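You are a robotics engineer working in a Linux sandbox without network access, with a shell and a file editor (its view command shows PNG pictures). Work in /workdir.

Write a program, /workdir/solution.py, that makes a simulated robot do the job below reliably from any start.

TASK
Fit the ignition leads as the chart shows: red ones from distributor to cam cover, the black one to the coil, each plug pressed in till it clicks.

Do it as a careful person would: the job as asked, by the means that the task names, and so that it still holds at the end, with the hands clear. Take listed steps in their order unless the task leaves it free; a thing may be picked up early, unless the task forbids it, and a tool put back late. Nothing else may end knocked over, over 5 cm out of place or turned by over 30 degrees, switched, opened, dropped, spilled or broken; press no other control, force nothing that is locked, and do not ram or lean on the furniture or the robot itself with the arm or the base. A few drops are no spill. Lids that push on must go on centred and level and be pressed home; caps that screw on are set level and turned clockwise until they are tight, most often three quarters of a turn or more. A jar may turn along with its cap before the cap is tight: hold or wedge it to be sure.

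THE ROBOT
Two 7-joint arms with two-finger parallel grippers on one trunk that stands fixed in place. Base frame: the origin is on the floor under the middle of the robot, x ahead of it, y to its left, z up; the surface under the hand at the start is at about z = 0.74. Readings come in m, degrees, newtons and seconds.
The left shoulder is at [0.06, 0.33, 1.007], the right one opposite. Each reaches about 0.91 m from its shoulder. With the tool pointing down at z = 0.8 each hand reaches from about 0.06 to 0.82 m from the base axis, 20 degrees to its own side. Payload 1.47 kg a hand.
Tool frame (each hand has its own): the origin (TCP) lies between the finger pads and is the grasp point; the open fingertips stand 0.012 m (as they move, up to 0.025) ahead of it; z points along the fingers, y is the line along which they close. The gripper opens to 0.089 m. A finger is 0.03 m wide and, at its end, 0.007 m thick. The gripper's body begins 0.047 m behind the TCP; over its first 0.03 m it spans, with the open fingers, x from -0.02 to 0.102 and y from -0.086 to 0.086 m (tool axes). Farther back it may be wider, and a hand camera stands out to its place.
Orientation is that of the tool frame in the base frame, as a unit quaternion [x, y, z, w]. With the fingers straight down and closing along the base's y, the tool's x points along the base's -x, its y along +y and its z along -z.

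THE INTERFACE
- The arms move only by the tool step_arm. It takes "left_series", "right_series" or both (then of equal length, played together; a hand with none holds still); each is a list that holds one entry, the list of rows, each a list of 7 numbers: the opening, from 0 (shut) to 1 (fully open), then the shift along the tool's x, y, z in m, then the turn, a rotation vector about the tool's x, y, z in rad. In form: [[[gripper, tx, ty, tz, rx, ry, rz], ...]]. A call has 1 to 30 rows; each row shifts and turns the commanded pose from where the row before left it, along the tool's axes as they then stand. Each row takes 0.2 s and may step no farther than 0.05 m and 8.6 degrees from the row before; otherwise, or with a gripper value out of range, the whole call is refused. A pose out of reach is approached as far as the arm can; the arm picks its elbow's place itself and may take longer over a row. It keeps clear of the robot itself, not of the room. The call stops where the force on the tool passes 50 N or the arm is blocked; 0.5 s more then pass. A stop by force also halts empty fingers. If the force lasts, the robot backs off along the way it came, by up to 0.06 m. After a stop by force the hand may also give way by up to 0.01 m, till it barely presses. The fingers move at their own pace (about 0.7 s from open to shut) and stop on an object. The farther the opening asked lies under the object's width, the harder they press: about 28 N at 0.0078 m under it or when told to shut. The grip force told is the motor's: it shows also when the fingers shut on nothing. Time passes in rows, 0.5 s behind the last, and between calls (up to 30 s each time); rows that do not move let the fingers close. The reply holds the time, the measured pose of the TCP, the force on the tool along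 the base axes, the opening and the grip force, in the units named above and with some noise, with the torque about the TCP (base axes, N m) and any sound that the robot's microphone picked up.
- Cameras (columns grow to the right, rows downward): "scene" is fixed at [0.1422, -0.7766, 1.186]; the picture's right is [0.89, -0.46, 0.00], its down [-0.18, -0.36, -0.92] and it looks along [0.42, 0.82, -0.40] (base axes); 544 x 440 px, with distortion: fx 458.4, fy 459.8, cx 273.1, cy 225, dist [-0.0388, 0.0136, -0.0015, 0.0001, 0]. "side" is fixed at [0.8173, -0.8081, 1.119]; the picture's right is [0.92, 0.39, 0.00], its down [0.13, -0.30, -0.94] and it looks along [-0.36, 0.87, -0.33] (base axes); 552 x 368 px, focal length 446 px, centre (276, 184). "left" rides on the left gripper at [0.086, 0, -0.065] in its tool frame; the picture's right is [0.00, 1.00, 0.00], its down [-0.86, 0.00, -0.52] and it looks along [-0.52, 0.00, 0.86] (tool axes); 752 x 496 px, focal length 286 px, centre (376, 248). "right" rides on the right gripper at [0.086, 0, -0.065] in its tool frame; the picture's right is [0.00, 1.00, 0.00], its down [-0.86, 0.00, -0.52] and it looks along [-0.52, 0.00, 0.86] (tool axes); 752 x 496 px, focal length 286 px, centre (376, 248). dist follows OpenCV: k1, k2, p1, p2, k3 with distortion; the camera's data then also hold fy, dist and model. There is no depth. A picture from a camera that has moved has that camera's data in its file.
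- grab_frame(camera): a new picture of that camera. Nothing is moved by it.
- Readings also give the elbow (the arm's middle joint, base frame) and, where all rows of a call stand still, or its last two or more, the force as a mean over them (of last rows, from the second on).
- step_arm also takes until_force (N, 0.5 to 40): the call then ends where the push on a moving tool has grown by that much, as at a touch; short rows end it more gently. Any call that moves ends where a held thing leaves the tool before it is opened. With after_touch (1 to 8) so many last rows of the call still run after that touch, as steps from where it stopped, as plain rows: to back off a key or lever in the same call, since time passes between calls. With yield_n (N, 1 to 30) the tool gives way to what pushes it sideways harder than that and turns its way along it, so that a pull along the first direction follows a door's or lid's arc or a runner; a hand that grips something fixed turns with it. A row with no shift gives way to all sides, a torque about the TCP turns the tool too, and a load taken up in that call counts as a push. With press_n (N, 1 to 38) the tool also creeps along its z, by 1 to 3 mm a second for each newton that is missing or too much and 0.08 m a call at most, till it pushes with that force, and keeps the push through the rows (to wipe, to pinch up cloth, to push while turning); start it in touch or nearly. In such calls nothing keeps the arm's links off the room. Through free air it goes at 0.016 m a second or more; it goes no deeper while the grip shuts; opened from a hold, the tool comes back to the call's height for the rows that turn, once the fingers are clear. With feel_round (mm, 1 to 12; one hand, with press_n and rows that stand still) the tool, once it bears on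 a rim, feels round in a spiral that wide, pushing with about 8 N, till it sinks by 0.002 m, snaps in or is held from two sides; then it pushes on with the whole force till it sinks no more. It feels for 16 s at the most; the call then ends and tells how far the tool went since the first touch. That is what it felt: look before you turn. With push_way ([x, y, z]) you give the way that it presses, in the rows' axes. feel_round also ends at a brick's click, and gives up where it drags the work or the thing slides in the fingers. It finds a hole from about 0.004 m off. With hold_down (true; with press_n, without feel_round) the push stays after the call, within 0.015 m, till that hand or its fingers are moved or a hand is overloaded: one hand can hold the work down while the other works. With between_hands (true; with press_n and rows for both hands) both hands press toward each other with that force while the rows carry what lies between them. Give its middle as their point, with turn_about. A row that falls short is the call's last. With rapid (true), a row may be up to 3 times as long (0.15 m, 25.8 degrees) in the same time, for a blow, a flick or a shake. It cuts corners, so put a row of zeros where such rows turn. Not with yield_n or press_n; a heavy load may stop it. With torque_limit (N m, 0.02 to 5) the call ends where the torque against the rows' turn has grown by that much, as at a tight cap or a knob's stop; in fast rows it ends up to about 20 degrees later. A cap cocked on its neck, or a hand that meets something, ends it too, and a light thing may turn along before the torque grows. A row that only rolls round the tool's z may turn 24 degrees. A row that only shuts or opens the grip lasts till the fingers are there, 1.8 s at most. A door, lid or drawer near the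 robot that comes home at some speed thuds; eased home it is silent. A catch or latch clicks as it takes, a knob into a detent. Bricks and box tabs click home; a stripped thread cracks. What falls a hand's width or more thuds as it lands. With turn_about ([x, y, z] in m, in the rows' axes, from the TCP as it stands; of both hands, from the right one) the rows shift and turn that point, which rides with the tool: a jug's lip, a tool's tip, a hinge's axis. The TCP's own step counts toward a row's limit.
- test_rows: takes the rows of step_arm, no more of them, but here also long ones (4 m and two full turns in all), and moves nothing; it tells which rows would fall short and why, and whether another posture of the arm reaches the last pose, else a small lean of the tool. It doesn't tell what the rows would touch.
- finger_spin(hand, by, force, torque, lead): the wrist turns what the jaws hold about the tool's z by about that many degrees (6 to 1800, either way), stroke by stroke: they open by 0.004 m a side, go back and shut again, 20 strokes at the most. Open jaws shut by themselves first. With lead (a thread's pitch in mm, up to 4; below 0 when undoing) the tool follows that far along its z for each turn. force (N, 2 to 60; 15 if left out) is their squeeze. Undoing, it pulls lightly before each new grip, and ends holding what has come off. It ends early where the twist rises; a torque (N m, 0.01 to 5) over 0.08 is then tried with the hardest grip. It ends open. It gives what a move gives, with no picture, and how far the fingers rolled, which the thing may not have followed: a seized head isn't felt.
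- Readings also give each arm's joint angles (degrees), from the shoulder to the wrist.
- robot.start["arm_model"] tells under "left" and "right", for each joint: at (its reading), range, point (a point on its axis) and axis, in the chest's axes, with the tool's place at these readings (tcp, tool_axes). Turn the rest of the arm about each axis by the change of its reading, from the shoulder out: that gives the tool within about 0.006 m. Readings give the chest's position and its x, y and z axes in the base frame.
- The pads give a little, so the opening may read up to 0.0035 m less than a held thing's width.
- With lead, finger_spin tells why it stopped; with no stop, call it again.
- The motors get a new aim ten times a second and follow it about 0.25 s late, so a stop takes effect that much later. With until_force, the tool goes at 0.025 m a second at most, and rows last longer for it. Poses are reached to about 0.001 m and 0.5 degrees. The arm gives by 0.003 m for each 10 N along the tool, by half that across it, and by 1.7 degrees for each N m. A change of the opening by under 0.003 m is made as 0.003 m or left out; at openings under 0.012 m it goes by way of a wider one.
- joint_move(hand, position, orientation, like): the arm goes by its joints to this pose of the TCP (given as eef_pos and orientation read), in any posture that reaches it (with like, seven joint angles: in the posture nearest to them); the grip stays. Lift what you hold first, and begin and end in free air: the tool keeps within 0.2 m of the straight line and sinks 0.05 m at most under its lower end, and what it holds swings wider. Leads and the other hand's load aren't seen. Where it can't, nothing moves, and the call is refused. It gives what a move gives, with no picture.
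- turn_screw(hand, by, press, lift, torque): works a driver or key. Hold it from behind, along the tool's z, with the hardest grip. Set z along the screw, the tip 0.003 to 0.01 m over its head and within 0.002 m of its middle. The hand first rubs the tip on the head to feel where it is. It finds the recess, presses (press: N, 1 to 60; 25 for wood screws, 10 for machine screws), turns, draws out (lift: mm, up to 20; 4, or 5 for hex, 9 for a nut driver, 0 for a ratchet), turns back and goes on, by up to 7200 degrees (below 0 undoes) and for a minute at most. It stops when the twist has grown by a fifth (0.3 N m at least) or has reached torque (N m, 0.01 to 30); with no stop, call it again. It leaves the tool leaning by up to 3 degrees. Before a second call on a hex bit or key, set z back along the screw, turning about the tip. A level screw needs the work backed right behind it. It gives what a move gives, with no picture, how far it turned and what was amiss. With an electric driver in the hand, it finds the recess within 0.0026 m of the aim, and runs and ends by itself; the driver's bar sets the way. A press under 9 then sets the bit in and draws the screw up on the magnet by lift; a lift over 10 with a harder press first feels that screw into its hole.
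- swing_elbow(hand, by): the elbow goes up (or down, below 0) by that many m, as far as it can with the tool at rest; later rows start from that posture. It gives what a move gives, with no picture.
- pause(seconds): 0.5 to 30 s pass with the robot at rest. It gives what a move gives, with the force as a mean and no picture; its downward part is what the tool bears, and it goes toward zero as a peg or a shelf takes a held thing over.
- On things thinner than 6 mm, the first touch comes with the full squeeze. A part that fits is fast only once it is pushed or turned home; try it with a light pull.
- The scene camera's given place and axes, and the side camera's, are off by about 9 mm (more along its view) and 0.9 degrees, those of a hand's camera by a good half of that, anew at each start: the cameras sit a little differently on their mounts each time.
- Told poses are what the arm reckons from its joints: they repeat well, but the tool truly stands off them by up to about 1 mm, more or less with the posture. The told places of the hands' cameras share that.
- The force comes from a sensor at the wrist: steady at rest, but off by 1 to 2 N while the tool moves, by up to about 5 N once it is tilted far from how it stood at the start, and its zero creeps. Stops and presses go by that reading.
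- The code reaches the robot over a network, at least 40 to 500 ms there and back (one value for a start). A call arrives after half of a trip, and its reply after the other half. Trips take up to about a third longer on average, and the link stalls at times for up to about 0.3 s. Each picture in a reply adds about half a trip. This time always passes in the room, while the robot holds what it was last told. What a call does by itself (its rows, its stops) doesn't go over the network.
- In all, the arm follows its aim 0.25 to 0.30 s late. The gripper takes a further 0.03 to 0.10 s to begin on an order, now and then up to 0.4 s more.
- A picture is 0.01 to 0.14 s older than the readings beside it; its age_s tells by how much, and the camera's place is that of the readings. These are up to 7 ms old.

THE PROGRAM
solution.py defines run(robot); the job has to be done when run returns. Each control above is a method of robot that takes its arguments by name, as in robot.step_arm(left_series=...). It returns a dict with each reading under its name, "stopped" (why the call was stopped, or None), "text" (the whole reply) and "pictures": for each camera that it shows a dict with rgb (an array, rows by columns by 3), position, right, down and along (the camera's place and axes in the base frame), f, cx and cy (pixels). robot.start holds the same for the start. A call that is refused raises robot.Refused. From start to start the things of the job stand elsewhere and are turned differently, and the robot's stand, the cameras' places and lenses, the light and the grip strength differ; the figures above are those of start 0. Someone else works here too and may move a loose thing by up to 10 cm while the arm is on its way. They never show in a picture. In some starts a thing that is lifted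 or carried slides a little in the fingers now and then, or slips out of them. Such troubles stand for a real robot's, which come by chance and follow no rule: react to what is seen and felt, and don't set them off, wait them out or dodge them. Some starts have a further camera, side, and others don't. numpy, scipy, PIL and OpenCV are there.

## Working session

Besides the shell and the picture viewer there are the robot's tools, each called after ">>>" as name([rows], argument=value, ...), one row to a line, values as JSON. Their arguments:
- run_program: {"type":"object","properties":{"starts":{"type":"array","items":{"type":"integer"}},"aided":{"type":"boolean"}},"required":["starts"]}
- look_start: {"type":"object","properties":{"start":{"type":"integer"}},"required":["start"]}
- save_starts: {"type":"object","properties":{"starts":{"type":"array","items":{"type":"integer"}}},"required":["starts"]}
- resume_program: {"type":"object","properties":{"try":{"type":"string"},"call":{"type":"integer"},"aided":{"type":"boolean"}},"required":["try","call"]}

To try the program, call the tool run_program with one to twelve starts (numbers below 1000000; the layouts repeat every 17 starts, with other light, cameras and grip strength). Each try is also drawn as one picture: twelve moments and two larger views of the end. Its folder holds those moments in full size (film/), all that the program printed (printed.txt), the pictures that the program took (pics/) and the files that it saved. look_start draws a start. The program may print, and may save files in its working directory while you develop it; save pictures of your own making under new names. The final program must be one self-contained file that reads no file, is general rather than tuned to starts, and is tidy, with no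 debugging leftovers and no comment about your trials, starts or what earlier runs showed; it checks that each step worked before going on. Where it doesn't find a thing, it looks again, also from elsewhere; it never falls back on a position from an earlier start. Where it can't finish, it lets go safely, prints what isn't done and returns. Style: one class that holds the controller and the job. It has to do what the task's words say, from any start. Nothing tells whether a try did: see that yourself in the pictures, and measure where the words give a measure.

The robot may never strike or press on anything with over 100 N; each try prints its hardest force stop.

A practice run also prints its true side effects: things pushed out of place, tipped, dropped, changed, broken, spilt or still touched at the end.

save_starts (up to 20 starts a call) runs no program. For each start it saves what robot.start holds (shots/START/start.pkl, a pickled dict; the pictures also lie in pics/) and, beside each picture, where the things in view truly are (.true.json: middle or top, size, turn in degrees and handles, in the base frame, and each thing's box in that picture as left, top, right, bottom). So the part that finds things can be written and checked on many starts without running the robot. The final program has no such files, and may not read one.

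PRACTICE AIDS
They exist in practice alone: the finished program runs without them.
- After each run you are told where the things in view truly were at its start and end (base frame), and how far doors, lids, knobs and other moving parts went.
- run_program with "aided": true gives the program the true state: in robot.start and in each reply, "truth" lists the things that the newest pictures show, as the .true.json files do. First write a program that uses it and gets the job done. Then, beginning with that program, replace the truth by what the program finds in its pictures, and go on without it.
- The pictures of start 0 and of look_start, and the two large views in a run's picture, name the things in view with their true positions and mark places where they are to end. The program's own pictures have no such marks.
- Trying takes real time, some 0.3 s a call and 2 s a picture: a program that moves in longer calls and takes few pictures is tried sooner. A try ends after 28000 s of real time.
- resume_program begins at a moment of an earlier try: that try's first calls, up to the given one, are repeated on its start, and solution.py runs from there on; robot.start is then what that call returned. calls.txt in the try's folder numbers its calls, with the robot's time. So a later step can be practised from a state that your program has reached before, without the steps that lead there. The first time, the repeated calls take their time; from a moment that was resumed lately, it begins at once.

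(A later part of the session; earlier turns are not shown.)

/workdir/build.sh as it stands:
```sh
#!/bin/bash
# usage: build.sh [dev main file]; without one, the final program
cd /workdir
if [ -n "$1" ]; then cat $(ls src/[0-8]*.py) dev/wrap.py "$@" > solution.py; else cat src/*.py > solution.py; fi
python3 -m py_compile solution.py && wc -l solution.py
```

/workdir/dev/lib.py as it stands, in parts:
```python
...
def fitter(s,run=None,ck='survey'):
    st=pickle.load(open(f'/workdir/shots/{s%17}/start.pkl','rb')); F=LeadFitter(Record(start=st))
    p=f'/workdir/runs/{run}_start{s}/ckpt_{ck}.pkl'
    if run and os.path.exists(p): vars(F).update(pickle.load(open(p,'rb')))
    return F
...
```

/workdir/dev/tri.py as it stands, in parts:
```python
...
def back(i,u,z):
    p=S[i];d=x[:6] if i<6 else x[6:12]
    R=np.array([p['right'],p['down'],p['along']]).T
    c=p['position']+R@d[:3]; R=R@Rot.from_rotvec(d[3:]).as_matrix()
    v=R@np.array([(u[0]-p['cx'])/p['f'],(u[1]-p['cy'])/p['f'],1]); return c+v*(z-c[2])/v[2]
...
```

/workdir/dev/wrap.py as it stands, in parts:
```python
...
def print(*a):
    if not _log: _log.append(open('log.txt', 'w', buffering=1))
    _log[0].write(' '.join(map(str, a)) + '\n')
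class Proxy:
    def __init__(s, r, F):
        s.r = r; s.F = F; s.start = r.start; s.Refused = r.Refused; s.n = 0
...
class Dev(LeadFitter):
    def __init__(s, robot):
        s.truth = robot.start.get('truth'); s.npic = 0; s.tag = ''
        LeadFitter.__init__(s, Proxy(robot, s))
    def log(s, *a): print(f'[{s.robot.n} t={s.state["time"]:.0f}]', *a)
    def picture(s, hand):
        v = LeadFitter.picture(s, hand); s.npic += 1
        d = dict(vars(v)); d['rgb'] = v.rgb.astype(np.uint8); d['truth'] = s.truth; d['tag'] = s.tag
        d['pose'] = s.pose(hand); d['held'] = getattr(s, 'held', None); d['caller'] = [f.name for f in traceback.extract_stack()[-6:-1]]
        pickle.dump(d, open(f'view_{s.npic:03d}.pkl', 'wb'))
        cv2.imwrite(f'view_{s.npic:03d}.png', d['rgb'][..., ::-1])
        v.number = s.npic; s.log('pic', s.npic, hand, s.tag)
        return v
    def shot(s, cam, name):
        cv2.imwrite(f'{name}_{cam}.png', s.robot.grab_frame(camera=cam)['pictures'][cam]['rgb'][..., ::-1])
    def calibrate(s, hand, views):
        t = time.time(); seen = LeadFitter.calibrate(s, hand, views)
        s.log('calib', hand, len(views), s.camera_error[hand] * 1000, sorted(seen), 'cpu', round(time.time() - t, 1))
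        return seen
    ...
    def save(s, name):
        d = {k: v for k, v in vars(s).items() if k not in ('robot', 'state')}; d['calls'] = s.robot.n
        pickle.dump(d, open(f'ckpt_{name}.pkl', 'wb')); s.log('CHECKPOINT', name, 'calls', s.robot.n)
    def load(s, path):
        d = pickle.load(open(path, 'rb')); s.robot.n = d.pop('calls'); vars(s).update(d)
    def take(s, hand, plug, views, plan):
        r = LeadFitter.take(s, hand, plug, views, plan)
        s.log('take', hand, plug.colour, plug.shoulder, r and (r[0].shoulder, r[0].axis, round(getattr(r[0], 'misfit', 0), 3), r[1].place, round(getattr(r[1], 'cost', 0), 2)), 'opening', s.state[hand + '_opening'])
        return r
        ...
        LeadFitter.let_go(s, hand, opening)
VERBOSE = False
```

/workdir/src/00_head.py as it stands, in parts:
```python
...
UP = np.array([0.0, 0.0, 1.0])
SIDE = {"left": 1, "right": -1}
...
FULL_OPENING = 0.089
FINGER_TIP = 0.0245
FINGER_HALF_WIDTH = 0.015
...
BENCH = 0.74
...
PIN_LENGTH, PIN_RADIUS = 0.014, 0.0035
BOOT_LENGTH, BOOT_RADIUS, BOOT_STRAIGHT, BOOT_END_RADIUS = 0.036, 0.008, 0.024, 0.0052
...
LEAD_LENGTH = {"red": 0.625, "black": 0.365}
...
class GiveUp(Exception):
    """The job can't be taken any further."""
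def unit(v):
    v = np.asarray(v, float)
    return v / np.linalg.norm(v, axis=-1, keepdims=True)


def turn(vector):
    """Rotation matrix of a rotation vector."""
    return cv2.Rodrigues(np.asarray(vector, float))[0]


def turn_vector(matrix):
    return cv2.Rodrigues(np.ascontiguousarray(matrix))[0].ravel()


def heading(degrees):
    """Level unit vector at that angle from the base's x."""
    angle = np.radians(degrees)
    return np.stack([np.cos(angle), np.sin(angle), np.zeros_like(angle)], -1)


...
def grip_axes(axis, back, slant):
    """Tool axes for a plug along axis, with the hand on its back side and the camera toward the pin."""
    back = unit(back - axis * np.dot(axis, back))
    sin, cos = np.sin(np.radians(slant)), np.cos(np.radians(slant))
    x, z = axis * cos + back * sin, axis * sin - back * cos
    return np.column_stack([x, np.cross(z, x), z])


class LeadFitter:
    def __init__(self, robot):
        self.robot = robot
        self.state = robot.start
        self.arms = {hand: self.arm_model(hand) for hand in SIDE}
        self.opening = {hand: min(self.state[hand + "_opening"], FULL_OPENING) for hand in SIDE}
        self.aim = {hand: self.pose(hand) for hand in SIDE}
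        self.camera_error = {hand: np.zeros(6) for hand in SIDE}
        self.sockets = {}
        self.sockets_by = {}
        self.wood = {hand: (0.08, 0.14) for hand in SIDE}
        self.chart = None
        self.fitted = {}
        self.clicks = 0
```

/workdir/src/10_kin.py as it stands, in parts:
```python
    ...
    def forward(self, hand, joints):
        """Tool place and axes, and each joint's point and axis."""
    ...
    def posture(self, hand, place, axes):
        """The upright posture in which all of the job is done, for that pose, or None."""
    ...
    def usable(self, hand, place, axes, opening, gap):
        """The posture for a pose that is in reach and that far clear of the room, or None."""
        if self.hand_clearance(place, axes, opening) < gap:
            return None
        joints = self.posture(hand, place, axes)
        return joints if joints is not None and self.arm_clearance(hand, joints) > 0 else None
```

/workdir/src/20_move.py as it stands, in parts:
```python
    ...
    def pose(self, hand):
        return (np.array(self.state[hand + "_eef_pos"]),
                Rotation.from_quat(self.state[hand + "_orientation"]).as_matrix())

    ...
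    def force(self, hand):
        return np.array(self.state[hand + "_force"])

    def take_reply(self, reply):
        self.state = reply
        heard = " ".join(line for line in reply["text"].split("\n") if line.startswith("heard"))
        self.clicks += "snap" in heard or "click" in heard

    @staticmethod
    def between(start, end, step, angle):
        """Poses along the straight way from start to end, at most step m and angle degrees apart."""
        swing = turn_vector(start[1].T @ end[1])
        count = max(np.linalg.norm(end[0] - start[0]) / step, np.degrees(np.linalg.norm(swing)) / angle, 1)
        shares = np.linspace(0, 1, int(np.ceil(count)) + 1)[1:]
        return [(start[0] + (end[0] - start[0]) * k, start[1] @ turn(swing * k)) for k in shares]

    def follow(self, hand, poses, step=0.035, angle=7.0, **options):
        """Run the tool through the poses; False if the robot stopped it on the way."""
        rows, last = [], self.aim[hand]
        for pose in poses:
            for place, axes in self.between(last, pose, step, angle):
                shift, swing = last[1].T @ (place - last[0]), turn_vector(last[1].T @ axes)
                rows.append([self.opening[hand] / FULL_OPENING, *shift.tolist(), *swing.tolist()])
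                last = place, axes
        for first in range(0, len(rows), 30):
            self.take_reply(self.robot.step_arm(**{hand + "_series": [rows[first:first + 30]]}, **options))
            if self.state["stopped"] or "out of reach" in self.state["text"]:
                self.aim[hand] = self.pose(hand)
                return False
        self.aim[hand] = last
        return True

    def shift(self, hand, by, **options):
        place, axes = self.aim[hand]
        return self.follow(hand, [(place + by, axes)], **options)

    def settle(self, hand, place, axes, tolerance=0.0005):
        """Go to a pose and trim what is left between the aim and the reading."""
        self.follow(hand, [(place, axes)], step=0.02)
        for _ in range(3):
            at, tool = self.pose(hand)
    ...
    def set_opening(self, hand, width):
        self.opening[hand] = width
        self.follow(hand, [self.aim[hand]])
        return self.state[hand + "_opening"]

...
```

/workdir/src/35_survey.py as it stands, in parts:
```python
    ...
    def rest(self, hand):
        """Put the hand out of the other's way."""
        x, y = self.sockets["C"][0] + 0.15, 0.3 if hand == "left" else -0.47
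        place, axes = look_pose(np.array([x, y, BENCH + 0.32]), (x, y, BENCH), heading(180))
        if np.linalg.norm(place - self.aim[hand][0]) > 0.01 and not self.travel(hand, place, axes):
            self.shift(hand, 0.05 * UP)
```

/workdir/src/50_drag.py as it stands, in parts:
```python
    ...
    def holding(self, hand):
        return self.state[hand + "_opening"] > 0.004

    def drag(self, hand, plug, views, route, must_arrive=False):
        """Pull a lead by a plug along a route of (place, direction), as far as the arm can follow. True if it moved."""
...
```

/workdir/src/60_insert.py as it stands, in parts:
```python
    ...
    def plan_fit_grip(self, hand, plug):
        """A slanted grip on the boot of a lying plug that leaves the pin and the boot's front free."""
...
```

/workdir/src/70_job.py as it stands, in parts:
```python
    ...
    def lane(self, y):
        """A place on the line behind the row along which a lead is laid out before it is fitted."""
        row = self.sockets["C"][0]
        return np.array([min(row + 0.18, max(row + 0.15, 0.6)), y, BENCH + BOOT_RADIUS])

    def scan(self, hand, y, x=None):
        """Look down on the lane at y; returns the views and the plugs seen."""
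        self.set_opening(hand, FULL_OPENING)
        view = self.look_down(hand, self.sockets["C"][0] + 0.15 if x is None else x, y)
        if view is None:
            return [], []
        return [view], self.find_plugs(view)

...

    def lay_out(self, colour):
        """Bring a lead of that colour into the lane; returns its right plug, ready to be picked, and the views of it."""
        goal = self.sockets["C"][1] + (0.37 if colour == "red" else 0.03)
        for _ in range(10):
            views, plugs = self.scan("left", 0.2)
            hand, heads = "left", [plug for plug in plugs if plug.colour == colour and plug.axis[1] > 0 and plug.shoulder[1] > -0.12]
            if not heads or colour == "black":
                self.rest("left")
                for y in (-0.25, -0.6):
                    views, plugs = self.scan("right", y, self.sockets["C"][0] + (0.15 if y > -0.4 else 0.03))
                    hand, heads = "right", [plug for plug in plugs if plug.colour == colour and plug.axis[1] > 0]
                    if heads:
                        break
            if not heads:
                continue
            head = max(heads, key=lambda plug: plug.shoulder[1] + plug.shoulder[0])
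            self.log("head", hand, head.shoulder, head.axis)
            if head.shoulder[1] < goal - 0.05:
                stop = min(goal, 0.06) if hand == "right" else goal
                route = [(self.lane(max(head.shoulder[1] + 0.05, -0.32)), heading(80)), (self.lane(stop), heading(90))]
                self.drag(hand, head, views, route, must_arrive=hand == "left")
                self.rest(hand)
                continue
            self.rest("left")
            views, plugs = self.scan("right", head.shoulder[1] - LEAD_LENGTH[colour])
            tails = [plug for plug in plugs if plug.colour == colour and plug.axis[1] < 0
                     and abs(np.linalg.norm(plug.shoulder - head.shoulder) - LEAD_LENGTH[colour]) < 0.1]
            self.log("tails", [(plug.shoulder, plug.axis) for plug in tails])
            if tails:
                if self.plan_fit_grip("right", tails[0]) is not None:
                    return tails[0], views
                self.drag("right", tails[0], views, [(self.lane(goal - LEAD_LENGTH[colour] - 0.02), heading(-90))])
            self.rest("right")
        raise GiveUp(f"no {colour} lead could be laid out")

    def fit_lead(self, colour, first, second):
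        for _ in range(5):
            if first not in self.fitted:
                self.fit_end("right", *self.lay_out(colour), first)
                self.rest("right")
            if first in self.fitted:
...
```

View /workdir/v/a.png

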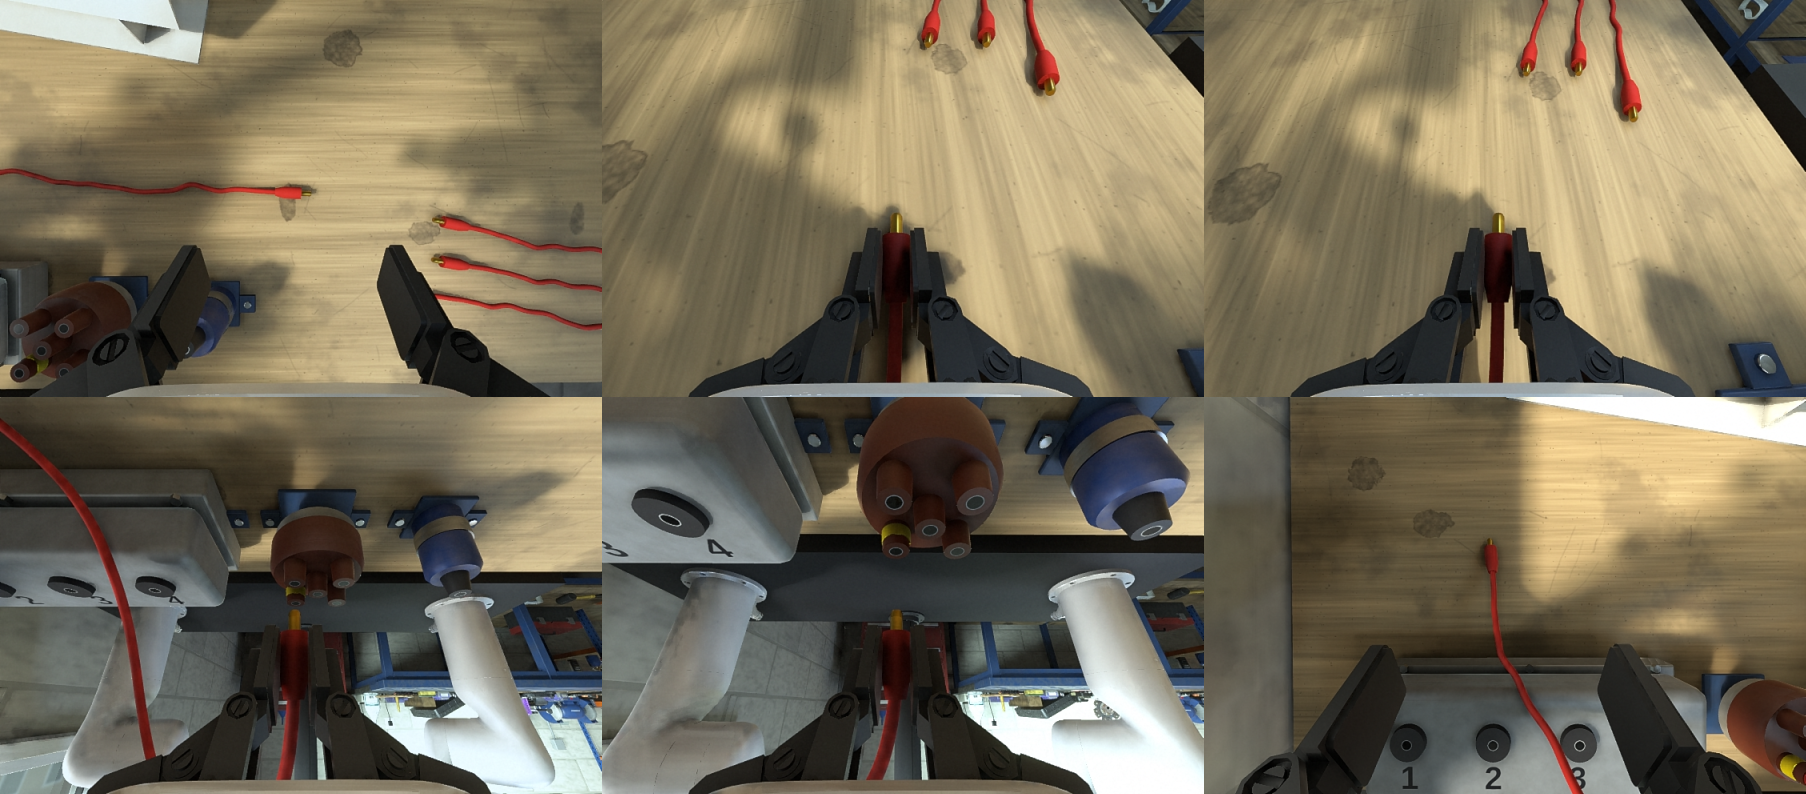

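View /workdir/runs/011_start10/film.png

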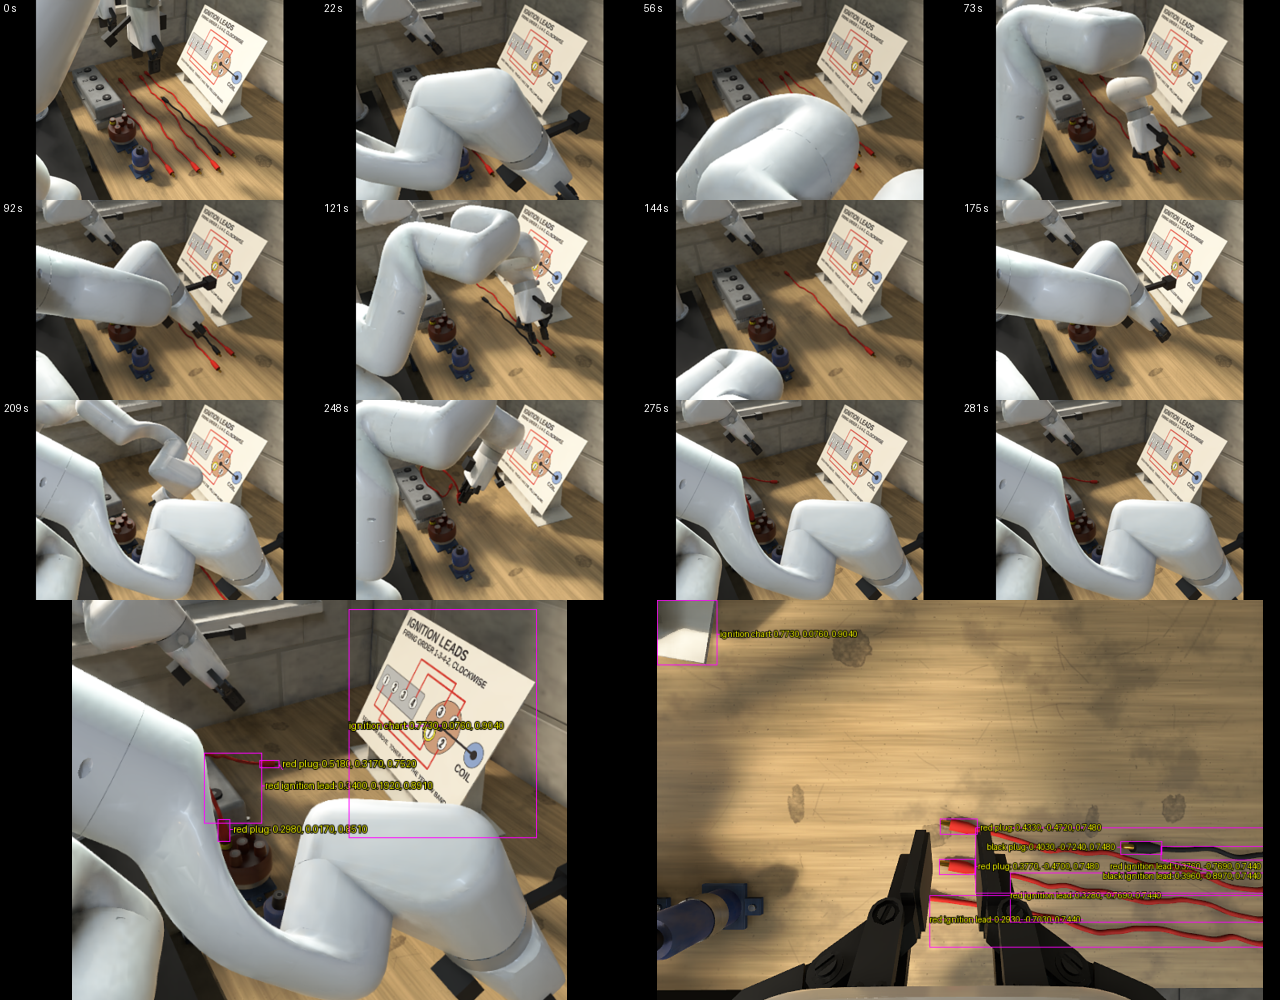

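```bash
cd /workdir && for s in $(seq 0 16); do echo -n "$s:$(ls shots/$s/pics | grep -c side.png) "; done; echo; cat > dev/t11.py <<'E'
exec(open('/workdir/dev/lib.py').read())
for s,run in ((0,'011'),(5,'011'),(10,'011'),(14,'011')):
    F=fitter(s,run,'parked'); C=F.sockets['C']; print('start',s,C,F.chart.middle,F.chart.facing,'lane',F.lane(0)[0])
    for hand,hd,ys in (('left',90,np.arange(0.2,0.56,0.05)),('right',-90,np.arange(-0.45,-0.1,0.05))):
        for dy in ys:
            out=[]
            for dh in (-20,-10,0,10,20):
                p=Record(shoulder=F.lane(C[1]+dy),axis=heading(hd+dh))
                g=F.plan_fit_grip(hand,p)
                out.append('--' if g is None else str(g.slant))
                if dh==0:
                    txt=''
                    if g is not None:
                        j=F.posture(hand,g.place,g.axes); pts=F.forward(hand,j)[2]; e,w=pts[3],pts[4]
                        k=(C[0]-e[0])/(w[0]-e[0]); cr=e+(w-e)*k
                        txt=f'elbow {e.round(2)} wrist {w.round(2)} crosses row at dy {cr[1]-C[1]:.2f} z {cr[2]:.2f}'
            print('  ',hand,f'{dy:.2f}',out,txt)
E
python3 dev/t11.py
```

```text
0:1 1:1 2:1 3:1 4:1 5:1 6:1 7:1 8:1 9:1 10:1 11:1 12:1 13:1 14:1 15:1 16:1 
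start 0 [ 0.4194 -0.1047  0.84  ] [ 0.7979 -0.0885  0.742 ] [-0.9833 -0.1822 -0.    ] lane 0.5994258313752133
   left 0.20 ['57', '57', '47', '--', '--'] elbow [0.28 0.14 1.06] wrist [ 0.55 -0.08  0.98] crosses row at dy 0.13 z 1.02
   left 0.25 ['57', '57', '57', '47', '--'] elbow [0.29 0.15 1.06] wrist [ 0.55 -0.06  0.95] crosses row at dy 0.15 z 1.00
   left 0.30 ['57', '57', '57', '57', '47'] elbow [0.29 0.17 1.1 ] wrist [ 0.55 -0.01  0.95] crosses row at dy 0.18 z 1.03
   left 0.35 ['57', '57', '57', '57', '57'] elbow [0.29 0.19 1.13] wrist [0.55 0.04 0.95] crosses row at dy 0.22 z 1.04
   left 0.40 ['57', '57', '57', '57', '57'] elbow [0.29 0.21 1.15] wrist [0.55 0.09 0.95] crosses row at dy 0.26 z 1.05
   left 0.45 ['57', '57', '57', '57', '57'] elbow [0.29 0.24 1.17] wrist [0.55 0.14 0.95] crosses row at dy 0.29 z 1.06
   left 0.50 ['57', '57', '57', '57', '57'] elbow [0.29 0.26 1.18] wrist [0.55 0.19 0.95] crosses row at dy 0.33 z 1.07
   left 0.55 ['57', '57', '57', '57', '57'] elbow [0.29 0.28 1.18] wrist [0.55 0.24 0.95] crosses row at dy 0.37 z 1.07
   right -0.45 ['57', '57', '57', '57', '57'] elbow [ 0.3  -0.33  1.19] wrist [ 0.55 -0.35  0.95] crosses row at dy -0.24 z 1.07
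   right -0.40 ['57', '57', '57', '57', '57'] elbow [ 0.29 -0.31  1.19] wrist [ 0.55 -0.3   0.95] crosses row at dy -0.20 z 1.07
   right -0.35 ['57', '57', '57', '57', '57'] elbow [ 0.29 -0.29  1.19] wrist [ 0.55 -0.25  0.95] crosses row at dy -0.16 z 1.07
   right -0.30 ['57', '57', '57', '57', '57'] elbow [ 0.29 -0.26  1.18] wrist [ 0.55 -0.2   0.95] crosses row at dy -0.13 z 1.07
   right -0.25 ['57', '57', '57', '57', '57'] elbow [ 0.29 -0.24  1.17] wrist [ 0.55 -0.15  0.95] crosses row at dy -0.09 z 1.06
   right -0.20 ['57', '57', '57', '57', '57'] elbow [ 0.29 -0.22  1.16] wrist [ 0.55 -0.1   0.95] crosses row at dy -0.06 z 1.06
   right -0.15 ['57', '57', '57', '57', '57'] elbow [ 0.29 -0.19  1.14] wrist [ 0.55 -0.05  0.95] crosses row at dy -0.02 z 1.04
start 5 [ 0.469  -0.1054  0.84  ] [0.781  0.0931 0.742 ] [-0.9945 -0.1045 -0.    ] lane 0.6189916871380392
   left 0.20 ['--', '57', '--', '--', '--'] 
   left 0.25 ['--', '57', '57', '--', '--'] elbow [0.29 0.15 1.02] wrist [ 0.56 -0.06  0.94] crosses row at dy 0.11 z 0.97
   left 0.30 ['--', '57', '57', '52', '--'] elbow [0.3  0.17 1.08] wrist [ 0.57 -0.01  0.95] crosses row at dy 0.16 z 1.00
   left 0.35 ['--', '57', '57', '57', '52'] elbow [0.3  0.19 1.11] wrist [0.57 0.04 0.95] crosses row at dy 0.20 z 1.01
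   left 0.40 ['--', '57', '57', '57', '57'] elbow [0.3  0.21 1.14] wrist [0.57 0.09 0.95] crosses row at dy 0.24 z 1.02
   left 0.45 ['--', '57', '57', '57', '57'] elbow [0.3  0.24 1.15] wrist [0.57 0.14 0.95] crosses row at dy 0.28 z 1.03
   left 0.50 ['--', '57', '57', '57', '57'] elbow [0.3  0.26 1.16] wrist [0.57 0.19 0.95] crosses row at dy 0.32 z 1.03
   left 0.55 ['--', '57', '57', '57', '57'] elbow [0.3  0.28 1.17] wrist [0.57 0.24 0.95] crosses row at dy 0.36 z 1.03
   right -0.45 ['57', '57', '57', '57', '57'] elbow [ 0.3  -0.33  1.18] wrist [ 0.57 -0.35  0.95] crosses row at dy -0.24 z 1.03
   right -0.40 ['57', '57', '57', '57', '57'] elbow [ 0.3  -0.31  1.18] wrist [ 0.57 -0.3   0.95] crosses row at dy -0.20 z 1.03
   right -0.35 ['57', '57', '57', '57', '57'] elbow [ 0.3  -0.29  1.17] wrist [ 0.57 -0.25  0.95] crosses row at dy -0.16 z 1.03
   right -0.30 ['57', '57', '57', '57', '57'] elbow [ 0.3  -0.26  1.17] wrist [ 0.57 -0.2   0.95] crosses row at dy -0.12 z 1.03
   right -0.25 ['57', '57', '57', '57', '57'] elbow [ 0.3  -0.24  1.16] wrist [ 0.57 -0.15  0.95] crosses row at dy -0.08 z 1.03
   right -0.20 ['57', '57', '57', '57', '57'] elbow [ 0.3  -0.22  1.14] wrist [ 0.57 -0.1   0.95] crosses row at dy -0.04 z 1.02
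   right -0.15 ['52', '57', '57', '57', '57'] elbow [ 0.3  -0.19  1.12] wrist [ 0.57 -0.05  0.95] crosses row at dy 0.00 z 1.01
start 10 [ 0.3197 -0.0049  0.8401] [0.6978 0.0859 0.742 ] [-0.9877  0.1564 -0.    ] lane 0.4996781864175065
   left 0.20 ['57', '57', '57', '57', '57'] elbow [0.25 0.17 1.17] wrist [ 0.46 -0.01  0.96] crosses row at dy 0.12 z 1.10
   left 0.25 ['57', '57', '57', '57', '57'] elbow [0.25 0.19 1.19] wrist [0.46 0.04 0.96] crosses row at dy 0.15 z 1.11
   left 0.30 ['57', '57', '57', '57', '57'] elbow [0.25 0.22 1.21] wrist [0.46 0.09 0.96] crosses row at dy 0.18 z 1.12
   left 0.35 ['57', '57', '57', '57', '57'] elbow [0.25 0.24 1.22] wrist [0.46 0.14 0.96] crosses row at dy 0.21 z 1.13
   left 0.40 ['57', '57', '57', '57', '57'] elbow [0.25 0.26 1.23] wrist [0.46 0.19 0.96] crosses row at dy 0.25 z 1.14
   left 0.45 ['57', '57', '57', '57', '57'] elbow [0.25 0.29 1.23] wrist [0.46 0.24 0.96] crosses row at dy 0.28 z 1.14
   left 0.50 ['57', '57', '57', '57', '57'] elbow [0.25 0.31 1.24] wrist [0.46 0.29 0.96] crosses row at dy 0.31 z 1.14
   left 0.55 ['57', '57', '57', '57', '57'] elbow [0.25 0.33 1.24] wrist [0.46 0.34 0.96] crosses row at dy 0.34 z 1.14
   right -0.45 ['57', '57', '57', '57', '57'] elbow [ 0.25 -0.29  1.23] wrist [ 0.46 -0.25  0.96] crosses row at dy -0.27 z 1.14
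   right -0.40 ['57', '57', '57', '57', '57'] elbow [ 0.25 -0.27  1.23] wrist [ 0.46 -0.2   0.96] crosses row at dy -0.24 z 1.14
   right -0.35 ['57', '57', '57', '57', '57'] elbow [ 0.25 -0.24  1.22] wrist [ 0.46 -0.15  0.96] crosses row at dy -0.21 z 1.13
   right -0.30 ['57', '57', '57', '57', '57'] elbow [ 0.25 -0.22  1.21] wrist [ 0.46 -0.1   0.96] crosses row at dy -0.18 z 1.13
   right -0.25 ['57', '57', '57', '57', '57'] elbow [ 0.25 -0.2   1.2 ] wrist [ 0.46 -0.05  0.96] crosses row at dy -0.14 z 1.12
   right -0.20 ['57', '57', '57', '57', '57'] elbow [ 0.25 -0.17  1.18] wrist [ 0.46 -0.    0.96] crosses row at dy -0.11 z 1.10
   right -0.15 ['57', '57', '57', '57', '57'] elbow [ 0.25 -0.15  1.15] wrist [0.46 0.05 0.96] crosses row at dy -0.08 z 1.09
start 14 [ 0.3205 -0.1057  0.84  ] [0.6623 0.0614 0.742 ] [-0.9969  0.0785 -0.    ] lane 0.5004772076696713
   left 0.20 ['57', '57', '57', '57', '52'] elbow [0.25 0.12 1.11] wrist [ 0.46 -0.11  0.95] crosses row at dy 0.15 z 1.06
   left 0.25 ['57', '57', '57', '57', '57'] elbow [0.25 0.15 1.15] wrist [ 0.46 -0.06  0.96] crosses row at dy 0.18 z 1.08
   left 0.30 ['57', '57', '57', '57', '57'] elbow [0.25 0.17 1.17] wrist [ 0.46 -0.01  0.96] crosses row at dy 0.22 z 1.10
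   left 0.35 ['57', '57', '57', '57', '57'] elbow [0.25 0.19 1.19] wrist [0.46 0.04 0.96] crosses row at dy 0.25 z 1.11
   left 0.40 ['57', '57', '57', '57', '57'] elbow [0.25 0.22 1.21] wrist [0.46 0.09 0.96] crosses row at dy 0.28 z 1.12
   left 0.45 ['57', '57', '57', '57', '57'] elbow [0.25 0.24 1.22] wrist [0.46 0.14 0.96] crosses row at dy 0.31 z 1.13
   left 0.50 ['57', '57', '57', '57', '57'] elbow [0.25 0.26 1.23] wrist [0.46 0.19 0.96] crosses row at dy 0.35 z 1.14
   left 0.55 ['57', '57', '57', '57', '57'] elbow [0.25 0.29 1.23] wrist [0.46 0.24 0.96] crosses row at dy 0.38 z 1.14
   right -0.45 ['57', '57', '57', '57', '57'] elbow [ 0.25 -0.34  1.24] wrist [ 0.46 -0.35  0.96] crosses row at dy -0.24 z 1.14
   right -0.40 ['57', '57', '57', '57', '57'] elbow [ 0.25 -0.31  1.24] wrist [ 0.46 -0.31  0.96] crosses row at dy -0.21 z 1.14
   right -0.35 ['57', '57', '57', '57', '57'] elbow [ 0.25 -0.29  1.23] wrist [ 0.46 -0.26  0.96] crosses row at dy -0.17 z 1.14
   right -0.30 ['57', '57', '57', '57', '57'] elbow [ 0.25 -0.27  1.23] wrist [ 0.46 -0.21  0.96] crosses row at dy -0.14 z 1.14
   right -0.25 ['57', '57', '57', '57', '57'] elbow [ 0.25 -0.24  1.22] wrist [ 0.46 -0.16  0.96] crosses row at dy -0.11 z 1.13
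   right -0.20 ['57', '57', '57', '57', '57'] elbow [ 0.25 -0.22  1.21] wrist [ 0.46 -0.11  0.96] crosses row at dy -0.08 z 1.13
   right -0.15 ['57', '57', '57', '57', '57'] elbow [ 0.25 -0.2   1.2 ] wrist [ 0.46 -0.06  0.96] crosses row at dy -0.04 z 1.12
```

```bash
cd /workdir && for s in 5 0; do echo == $s; grep -E "ends|take|let go|head|tails" runs/011_start$s/log.txt | cut -c1-230 | head -24; done
```

```text
== 5
[26 t=44] ends [('red', [0.568, -0.239], 0.0), ('red', [0.609, -0.383], 0.0), ('red', [0.653, -0.197], np.float64(1.8)), ('red', [0.727, -0.347], 0.0), ('black', [0.765, -0.255], 0.3)]
[36 t=57] take right red [ 0.568 -0.239  0.748] (array([ 0.5698, -0.24  ,  0.748 ]), array([ 0.0269, -0.9996, -0.0003]), np.float64(0.007), array([ 0.5693, -0.2194,  0.7689]), 0.0) opening 0.0164
[39 t=67] let go right [ 0.3923 -1.0591  0.7687] opening 0.0164
[44 t=73] ends [('red', [0.609, -0.383], 0.0), ('red', [0.653, -0.197], np.float64(1.6)), ('red', [0.727, -0.347], 0.0), ('black', [0.767, -0.255], 0.0)]
[52 t=85] take right red [ 0.6086 -0.3829  0.748 ] (array([ 0.6086, -0.3796,  0.748 ]), array([-0.0757, -0.9971, -0.0004]), np.float64(0.008), array([ 0.6101, -0.3588,  0.7692]), 0.0) opening 0.0164
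[55 t=94] let go right [ 0.4395 -1.06    0.7717] opening 0.0164
[60 t=101] ends [('black', [0.763, -0.253], 0.3), ('red', [0.845, -0.511], np.float64(0.2))]
[67 t=112] take right black [ 0.7634 -0.2529  0.748 ] (array([ 0.7653, -0.2532,  0.748 ]), array([ 0.1411, -0.99  , -0.0004]), np.float64(0.018), array([ 0.7628, -0.236 ,  0.769 ]), 0.33) opening 0.0164
[70 t=121] let go right [ 0.5045 -0.9679  0.7692] opening 0.0164
[75 t=127] ends []
[79 t=130] head left [ 0.666  -0.0856  0.748 ] [0.309  0.9511 0.    ]
[88 t=141] take left red [ 0.666  -0.0856  0.748 ] (array([ 0.666 , -0.0867,  0.748 ]), array([ 0.2621,  0.965 , -0.0002]), np.float64(0.01), array([ 0.6636, -0.0968,  0.7704]), 1.13) opening 0.0164
[90 t=147] let go left [0.6179 0.2542 0.7724] opening 0.0164
[96 t=154] head left [0.6254 0.2649 0.748 ] [0.1045 0.9945 0.    ]
[100 t=158] tails [(array([ 0.5313, -0.3567,  0.748 ]), array([-0.2079, -0.9781,  0.    ]))]
[107 t=169] take right red [ 0.5313 -0.3567  0.748 ] (array([ 0.5315, -0.3561,  0.748 ]), array([-0.1853, -0.9827, -0.0001]), np.float64(0.007), array([ 0.5353, -0.3354,  0.7696]), 0.0) opening 0.0164
[109 t=172] let go right [ 0.6193 -0.3595  0.7726] opening 0.0164
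[115 t=180] head left [0.6214 0.2469 0.748 ] [0.1045 0.9945 0.    ]
[119 t=184] tails [(array([ 0.62 , -0.381,  0.748]), array([-0., -1.,  0.]))]
[129 t=198] take right red [ 0.62  -0.381  0.748] (array([ 0.6199, -0.3812,  0.748 ]), array([ 0.0473, -0.9989, -0.0003]), np.float64(0.01), array([ 0.6194, -0.3513,  0.7668]), 0) opening 0.0161
[170 t=245] take left red [0.6014 0.1849 0.748 ] None opening 0.0889
[174 t=247] take left red [0.6014 0.1849 0.748 ] None opening 0.0889
[178 t=249] take left red [0.6014 0.1849 0.748 ] None opening 0.0889
[182 t=251] take left red [0.6014 0.1849 0.748 ] None opening 0.0889
== 0
[26 t=45] ends [('red', [0.572, -0.191], np.float64(2.8)), ('red', [0.629, -0.289], 0.0), ('black', [0.724, -0.285], 0.0), ('red', [0.56, -0.275], 0.0), ('red', [0.57, -0.387], 0.0)]
[36 t=60] take right red [ 0.5604 -0.275   0.748 ] (array([ 0.5622, -0.2749,  0.748 ]), array([ 0.099 , -0.9951, -0.0004]), np.float64(0.008), array([ 0.5599, -0.2543,  0.7687]), 0.0) opening 0.0164
[39 t=71] let go right [ 0.3446 -1.0589  0.7699] opening 0.0164
[44 t=78] ends [('red', [0.57, -0.193], 0.0), ('red', [0.629, -0.289], 0.0), ('black', [0.724, -0.285], 0.0), ('red', [0.558, -0.384], 0.0)]
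[52 t=90] take right red [ 0.5584 -0.3844  0.748 ] (array([ 0.5603, -0.3828,  0.748 ]), array([-0.2407, -0.9706, -0.0006]), np.float64(0.009), array([ 0.565 , -0.3623,  0.7689]), 0.0) opening 0.016
[55 t=100] let go right [ 0.3923 -1.0591  0.7739] opening 0.016
[60 t=106] ends [('red', [0.57, -0.191], 0.0), ('red', [0.629, -0.291], 0.0), ('black', [0.728, -0.307], 0.0)]
[70 t=121] take right red [ 0.5704 -0.191   0.748 ] (array([ 0.5716, -0.1919,  0.748 ]), array([ 0.0821, -0.9966, -0.0005]), np.float64(0.008), array([ 0.5705, -0.1711,  0.769 ]), 0.0) opening 0.0164
[73 t=132] let go right [ 0.4337 -1.0587  0.7747] opening 0.016
[78 t=139] ends [('red', [0.63, -0.289], 0.0), ('black', [0.729, -0.307], 0.0)]
[87 t=152] take right red [ 0.6304 -0.289   0.748 ] (array([ 0.6302, -0.2888,  0.748 ]), array([-0.0272, -0.9996, -0.0004]), np.float64(0.007), array([ 0.631 , -0.2685,  0.7691]), 0.0) opening 0.0164
[90 t=163] let go right [ 0.4785 -1.0597  0.7715] opening 0.016
[95 t=170] ends [('black', [0.726, -0.305], 0.0)]
[104 t=183] take right black [ 0.7258 -0.3049  0.748 ] (array([ 0.7275, -0.3054,  0.748 ]), array([ 0.1121, -0.9937, -0.0006]), np.float64(0.022), array([ 0.7258, -0.2852,  0.7693]), 0.0) opening 0.0164
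[107 t=193] let go right [ 0.524  -1.0149  0.7717] opening 0.0164
[112 t=200] ends []
[120 t=208] head right [ 0.5411 -0.4573  0.748 ] [0.2079 0.9781 0.    ]
[130 t=223] take right red [ 0.5411 -0.4573  0.748 ] (array([ 0.5395, -0.4576,  0.748 ]), array([ 0.1675,  0.9859, -0.0004]), np.float64(0.008), array([ 0.5355, -0.4774,  0.7709]), 0.0) opening 0.0164
[132 t=231] let go right [0.5987 0.0402 0.7762] opening 0.0164
[138 t=239] head left [0.5984 0.057  0.748 ] [0. 1. 0.]
[148 t=253] take left red [0.5984 0.057  0.748 ] (array([0.5987, 0.0588, 0.748 ]), array([ 0.0073,  1.    , -0.0003]), np.float64(0.006), array([0.5985, 0.0386, 0.7696]), 0.0) opening 0.0164
[150 t=258] let go left [0.6002 0.2458 0.7731] opening 0.0164
[156 t=267] head left [0.6004 0.267  0.748 ] [0. 1. 0.]
[160 t=272] tails [(array([ 0.5511, -0.3589,  0.748 ]), array([-0.1045, -0.9945,  0.    ]))]
```

```bash
cd /workdir && python3 - <<'E'
import re
p='src/20_move.py'; s=open(p).read()
old=s[s.index('    @staticmethod\n    def between'):s.index('    def shift(self')]
new='''    @staticmethod
    def between(start, end, step, angle, count=1):
        """At least count poses along the straight way from start to end, at most step m and angle degrees apart."""
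        swing = turn_vector(start[1].T @ end[1])
        count = max(np.linalg.norm(end[0] - start[0]) / step, np.degrees(np.linalg.norm(swing)) / angle, count)
        shares = np.linspace(0, 1, int(np.ceil(count)) + 1)[1:]
        return [(start[0] + (end[0] - start[0]) * k, start[1] @ turn(swing * k)) for k in shares]

    def play(self, stops, step=0.035, angle=7.0, **options):
        """Run one or both tools through stops, each a pose per hand; False if the robot ended it on the way."""
        last = {hand: self.aim[hand] for hand in stops[0]}
        rows = {hand: [] for hand in last}
        for stop in stops:
            count = max(len(self.between(last[hand], stop[hand], step, angle)) for hand in last)
            for hand in last:
                for place, axes in self.between(last[hand], stop[hand], step, angle, count):
                    shift, swing = last[hand][1].T @ (place - last[hand][0]), turn_vector(last[hand][1].T @ axes)
                    rows[hand].append([self.opening[hand] / FULL_OPENING, *shift.tolist(), *swing.tolist()])
                    last[hand] = place, axes
        for first in range(0, max(map(len, rows.values())), 30):
            series = {hand + "_series": [rows[hand][first:first + 30]] for hand in rows}
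            self.take_reply(self.robot.step_arm(**series, **options))
            if self.state["stopped"] or "out of reach" in self.state["text"]:
                self.aim.update({hand: self.pose(hand) for hand in last})
                return False
        self.aim.update(last)
        return True

    def follow(self, hand, poses, **options):
        return self.play([{hand: pose} for pose in poses], **options)

'''
s=s.replace(old,new); open(p,'w').write(s)
p='src/00_head.py'; s=open(p).read()
s=s.replace("        self.fitted = {}\n","        self.fitted = {}\n        self.held = {}\n")
open(p,'w').write(s)
E
cat > src/60_insert.py <<'E'

    # ------------------------------------------------------------------ holding and fitting plugs

    def plan_fit_grip(self, hand, plug):
        """A slanted grip on the boot of a lying plug that leaves the pin and the boot's front free."""
        level = unit(plug.axis * (1, 1, 0))
        for slant in (57, 52, 47):
            axes = grip_axes(level, UP, slant)
            corners = np.array([(-FINGER_HALF_WIDTH, 0, FINGER_TIP), (FINGER_HALF_WIDTH, 0, FINGER_TIP)]) @ axes.T
            place = plug.shoulder - level * (corners[1] @ level + 0.0012)
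            place[2] = BENCH - corners[0, 2]
            if all(self.usable(hand, place + UP * up, axes, 0.036, 0.008) is not None for up in (0, 0.05)):
                return Record(place=place, axes=axes, opening=0.03, slant=slant)
        return None

    def pick_up(self, hand, plug, views):
        """Grip a plug so that it can be fitted, and note how it sits in the hand. True if it is held."""
        taken = self.take(hand, plug, views, lambda seen, _: self.plan_fit_grip(hand, seen))
        if taken is None:
            return False
        plug, grip = taken
        shoulder = grip.axes.T @ (np.r_[plug.shoulder[:2], BENCH + BOOT_RADIUS] - grip.place) * (1, 0, 1)
        self.held[hand] = Record(colour=plug.colour, shoulder=shoulder, slant=grip.slant)
        self.tag = "gripped"
        self.picture(hand)
        self.tag = ""
        return True

    def holding_pose(self, hand, shoulder, way, pitch):
        """Tool pose that has the held plug's shoulder at a place and its pin pitched down from a heading (degrees)."""
        sin, cos = np.sin(np.radians(pitch)), np.cos(np.radians(pitch))
        axes = grip_axes(heading(way) * cos - UP * sin, heading(way) * sin + UP * cos, self.held[hand].slant)
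        return shoulder - axes @ self.held[hand].shoulder, axes

    def held_plug(self, hand):
        """Where the held plug's shoulder is, and the heading of the hand's camera side."""
        place, axes = self.aim[hand]
        return place + axes @ self.held[hand].shoulder, np.degrees(np.arctan2(-axes[0, 1], axes[1, 1])) % 360 - 180

    def seat(self, hand, name, way):
        """Press the plug that hangs over the named socket home, let go and draw back. True if it clicked."""
        self.tag = "over"
        self.picture(hand)
        self.tag = ""
        if not self.holding(hand) or not self.insert(hand, *self.holding_pose(hand, self.sockets_by[hand][name] + PIN_LENGTH * UP, way, 90)):
            return False
        self.fitted[name] = self.held.pop(hand).colour
        self.set_opening(hand, 0.024)
        (place, axes), out = self.aim[hand], heading(way)
        self.follow(hand, [(place + 0.012 * (out + UP), axes), (place + 0.07 * out + 0.03 * UP, axes),
                           (place + 0.11 * out + (0, 0.07 * SIDE[hand], 0.03), axes)], step=0.02)
        return True

    def insert(self, hand, level, axes):
        """Find the hole with light touches round the pose at which the pin's tip is at the rim, and press home."""
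        for ahead, aside in ((0, 0), (2.4, 0), (-2.4, 0), (0, 2.2), (0, -2.2), (4.6, 0), (-4.6, 0), (2.6, 2.4), (-2.6, 2.4),
                             (2.6, -2.4), (-2.6, -2.4)):
            self.settle(hand, level + 0.001 * np.array([ahead, aside, 5]), axes)
            self.follow(hand, [self.aim[hand]] * 3)
            idle = self.force(hand)
            self.shift(hand, -0.016 * UP, step=0.0015, until_force=7)
            self.log("probe", ahead, aside, (self.pose(hand)[0] - level) * 1000, self.force(hand) - idle)
            if level[2] - self.pose(hand)[0][2] > 0.0033:
                return self.press_home(hand, level[2], idle)
            self.follow(hand, [(self.pose(hand)[0] + 0.006 * UP, axes)])
        return False

    def press_home(self, hand, level, idle):
        """Press straight down in short steps, easing off any side load, till the click and a firm seat."""
        clicks = self.clicks
        self.follow(hand, [(self.pose(hand)[0] - 0.003 * UP, self.aim[hand][1])])
        for _ in range(24):
            load, depth = self.force(hand) - idle, level - self.pose(hand)[0][2]
            self.log("  press", round(depth * 1000, 1), load, self.clicks - clicks)
            if load[2] > (16 if self.clicks > clicks else 33) or depth > PIN_LENGTH + 0.007:
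                break
            self.shift(hand, np.r_[np.clip(0.0002 * load[:2], -0.001, 0.001), -0.0015])
        self.follow(hand, [(self.pose(hand)[0] + 0.0005 * UP, self.aim[hand][1])])
        return self.clicks > clicks
E
python3 - <<'E'
p='/workdir/src/70_job.py'; s=open(p).read()
s=s[:s.index('    def lay_out(self')]
s+='''    def lay_out(self, colour):
        """Bring a lead of that colour into the lane; returns its left plug and the views of it."""
        goal = self.sockets["C"][1] + (0.42 if colour == "red" else 0.1)
        for _ in range(10):
            views, plugs = self.scan("left", 0.25)
            hand, heads = "left", [plug for plug in plugs if plug.colour == colour and plug.axis[1] > 0 and plug.shoulder[1] > -0.12]
            if not heads or colour == "black":
                self.rest("left")
                for y in (-0.25, -0.6):
                    views, plugs = self.scan("right", y, self.sockets["C"][0] + (0.15 if y > -0.4 else 0.03))
                    hand, heads = "right", [plug for plug in plugs if plug.colour == colour and plug.axis[1] > 0]
                    if heads:
                        break
            if not heads:
                continue
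            head = max(heads, key=lambda plug: plug.shoulder[1] + plug.shoulder[0])
            self.log("head", hand, head.shoulder, head.axis)
            if head.shoulder[1] > goal - 0.05:
                return head, views
            stop = min(goal, 0.06) if hand == "right" else goal
            route = [(self.lane(max(head.shoulder[1] + 0.05, -0.32)), heading(80)), (self.lane(stop), heading(90))]
            self.drag(hand, head, views, route, must_arrive=hand == "left")
            self.rest(hand)
        raise GiveUp(f"no {colour} lead could be laid out")

    def fit_red(self, number):
        tower, socket = f"T{number}", f"S{number}"
        head, views = self.lay_out("red")
        assert self.pick_up("left", head, views)
        at, way = self.held_plug("left")
        self.follow("left", [self.holding_pose("left", at + 0.025 * UP, way, 0), self.holding_pose("left", at + 0.04 * UP, 90, 38)], step=0.02)
        views, plugs = self.scan("right", at[1] - LEAD_LENGTH["red"])
        tails = [plug for plug in plugs if plug.colour == "red" and plug.axis[1] < 0 and abs(np.linalg.norm(plug.shoulder - at) - LEAD_LENGTH["red"]) < 0.1]
        self.log("tails", [(plug.shoulder, plug.axis) for plug in tails])
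        self.film("one")
        assert self.pick_up("right", tails[0], views)
        self.film("two")
        self.save(f"both{number}")
        self.raise_red(number)

    def raise_red(self, number):
        tower, socket = f"T{number}", f"S{number}"
        (left, _), (right, way) = self.held_plug("left"), self.held_plug("right")
        self.follow("right", [self.holding_pose("right", right + (0, 0.01, 0.025), way, 0)], step=0.02)
        over = {"right": self.sockets_by["right"][tower] + (PIN_LENGTH + 0.045) * UP,
                "left": self.sockets_by["left"][socket] + (PIN_LENGTH + 0.045) * UP}
        wait = over["left"].copy()
        wait[1] = max(wait[1], over["right"][1] + 0.3)
        lane, middle = self.lane(0)[0], (over["right"][1] + wait[1]) / 2
        stops = []
        for x, share, span, z, way, pitch in ((lane, 0.1, 0.55, 0.79, 90, 38), (lane - 0.02, 0.6, 0.46, 0.85, 70, 62),
                                              (self.sockets["C"][0] + 0.11, 1, 0.38, 0.89, 35, 75)):
            y = (left[1] + right[1]) / 2 * (1 - share) + middle * share
            stops.append({hand: self.holding_pose(hand, np.array([x, y + SIDE[hand] * span / 2, z]), SIDE[hand] * way, pitch) for hand in SIDE})
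        stops.append({hand: self.holding_pose(hand, place + (0.07, 0, 0), 0, 80) for hand, place in (("left", wait), ("right", over["right"]))})
        stops.append({hand: self.holding_pose(hand, place, 0, 90) for hand, place in (("left", wait), ("right", over["right"]))})
        for k, stop in enumerate(stops):
            self.log("stop", k, self.play([stop], step=0.025, angle=6), self.force("left"), self.force("right"))
            self.film(f"stop{k}")
        assert self.seat("right", tower, 0)
        self.film("tower")
        self.rest("right")
        self.follow("left", [self.holding_pose("left", over["left"], 0, 90)], step=0.02)
        assert self.seat("left", socket, 0)
        self.rest("left")
        self.film("done")
        self.save(socket)
'''
open(p,'w').write(s)
p='/workdir/dev/wrap.py'; s=open(p).read()
s=s.replace("    def calibrate(s,","""    def film(s, name):
        s.nfilm = getattr(s, 'nfilm', 0) + 1
        for cam in FILM:
            if cam in s.robot.start['pictures'] or cam == 'side':
                try: s.shot(cam, f'f{s.nfilm:02d}_{name}')
                except s.robot.Refused: pass
    def calibrate(s,""").replace("VERBOSE = False","VERBOSE = False\nFILM = ('side',)").replace("d['held'] = getattr(s, 'held', None)","d['held'] = s.held.get(hand)")
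s=s.replace("vars(s).update(d)\n","vars(s).update(d); s.held = s.held if isinstance(s.held, dict) else {}\n")
open(p,'w').write(s)
E
cat > dev/m_b.py <<'E'
def run(robot):
    F = Dev(robot)
    try:
        x = robot.start['chest position']
        import glob
        for p in glob.glob('/workdir/runs/011_start*/ckpt_parked.pkl'):
            d = pickle.load(open(p, 'rb'))
            if np.linalg.norm(d['aim']['right'][0] - F.pose('right')[0]) < 0.003 and np.linalg.norm(d['aim']['left'][0] - F.pose('left')[0]) < 0.003:
                F.load(p); print('loaded', p); break
        F.fit_red(1)
        F.fit_red(2)
    except Exception:
        print(traceback.format_exc())
E
grep -h CHECKPOINT runs/011_start*/log.txt | grep parked; grep -n "arm_model" -r dev/*.py | head; ./build.sh dev/m_b.py
```

```text
[112 t=200] CHECKPOINT parked calls 112
[109 t=174] CHECKPOINT parked calls 109
[93 t=163] CHECKPOINT parked calls 93
[75 t=127] CHECKPOINT parked calls 75
dev/kin.py:7:        m=start['arm_model'][h]; C=np.array(start['chest axes']).T; c=np.array(start['chest position'])
1163 solution.py
```

```bash
cd /workdir && python3 - <<'E'
p='/workdir/dev/wrap.py'; s=open(p).read()
s=s.replace("""        LeadFitter.__init__(s, Proxy(robot, s))
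""","""        found = None
        if robot.start['time'] > 0:
            import glob
            for p in sorted(glob.glob('/workdir/runs/*/ckpt_*.pkl')):
                d = pickle.load(open(p, 'rb'))
                if abs(d.get('time', -9) - robot.start['time']) < 0.11 and all(np.linalg.norm(d['at'][h] - robot.start[h + '_eef_pos']) < 0.001 for h in SIDE): found = p
            found = found or RESUME
            s.arm_model = lambda hand: None
        LeadFitter.__init__(s, Proxy(robot, s))
        s.stage = ''
        if found:
            del s.arm_model
            s.load(found); s.stage = found.split('ckpt_')[1][:-4]; print('resumed', found)
""").replace("d['calls'] = s.robot.n\n","d['calls'] = s.robot.n; d['time'] = s.state['time']; d['at'] = {h: s.pose(h)[0] for h in SIDE}\n")
s=s.replace("VERBOSE = False","VERBOSE = False\nRESUME = None")
s=s.replace("""            if cam in s.robot.start['pictures'] or cam == 'side':
                try: s.shot(cam, f'f{s.nfilm:02d}_{name}')
                except s.robot.Refused: pass""","""            try: s.shot(cam, f'f{s.nfilm:02d}_{name}')
            except s.robot.Refused: pass""")
open(p,'w').write(s)
E
cat > dev/m_b.py <<'E'
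RESUME = '/workdir/runs/011_start10/ckpt_parked.pkl'
def run(robot):
    F = Dev(robot)
    try:
        F.fit_red(1)
        F.fit_red(2)
    except Exception:
        print(traceback.format_exc())
E
./build.sh dev/m_b.py; sed -n 105,112p runs/011_start10/calls.txt | cut -c1-150
```

```text
1170 solution.py
105 169.5 s step_arm
106 170.4 s step_arm
107 171.6 s step_arm
108 174.5 s joint_move
109 174.6 s grab_frame
110 174.7 s grab_frame
111 175.5 s step_arm
112 176.9 s joint_move
```

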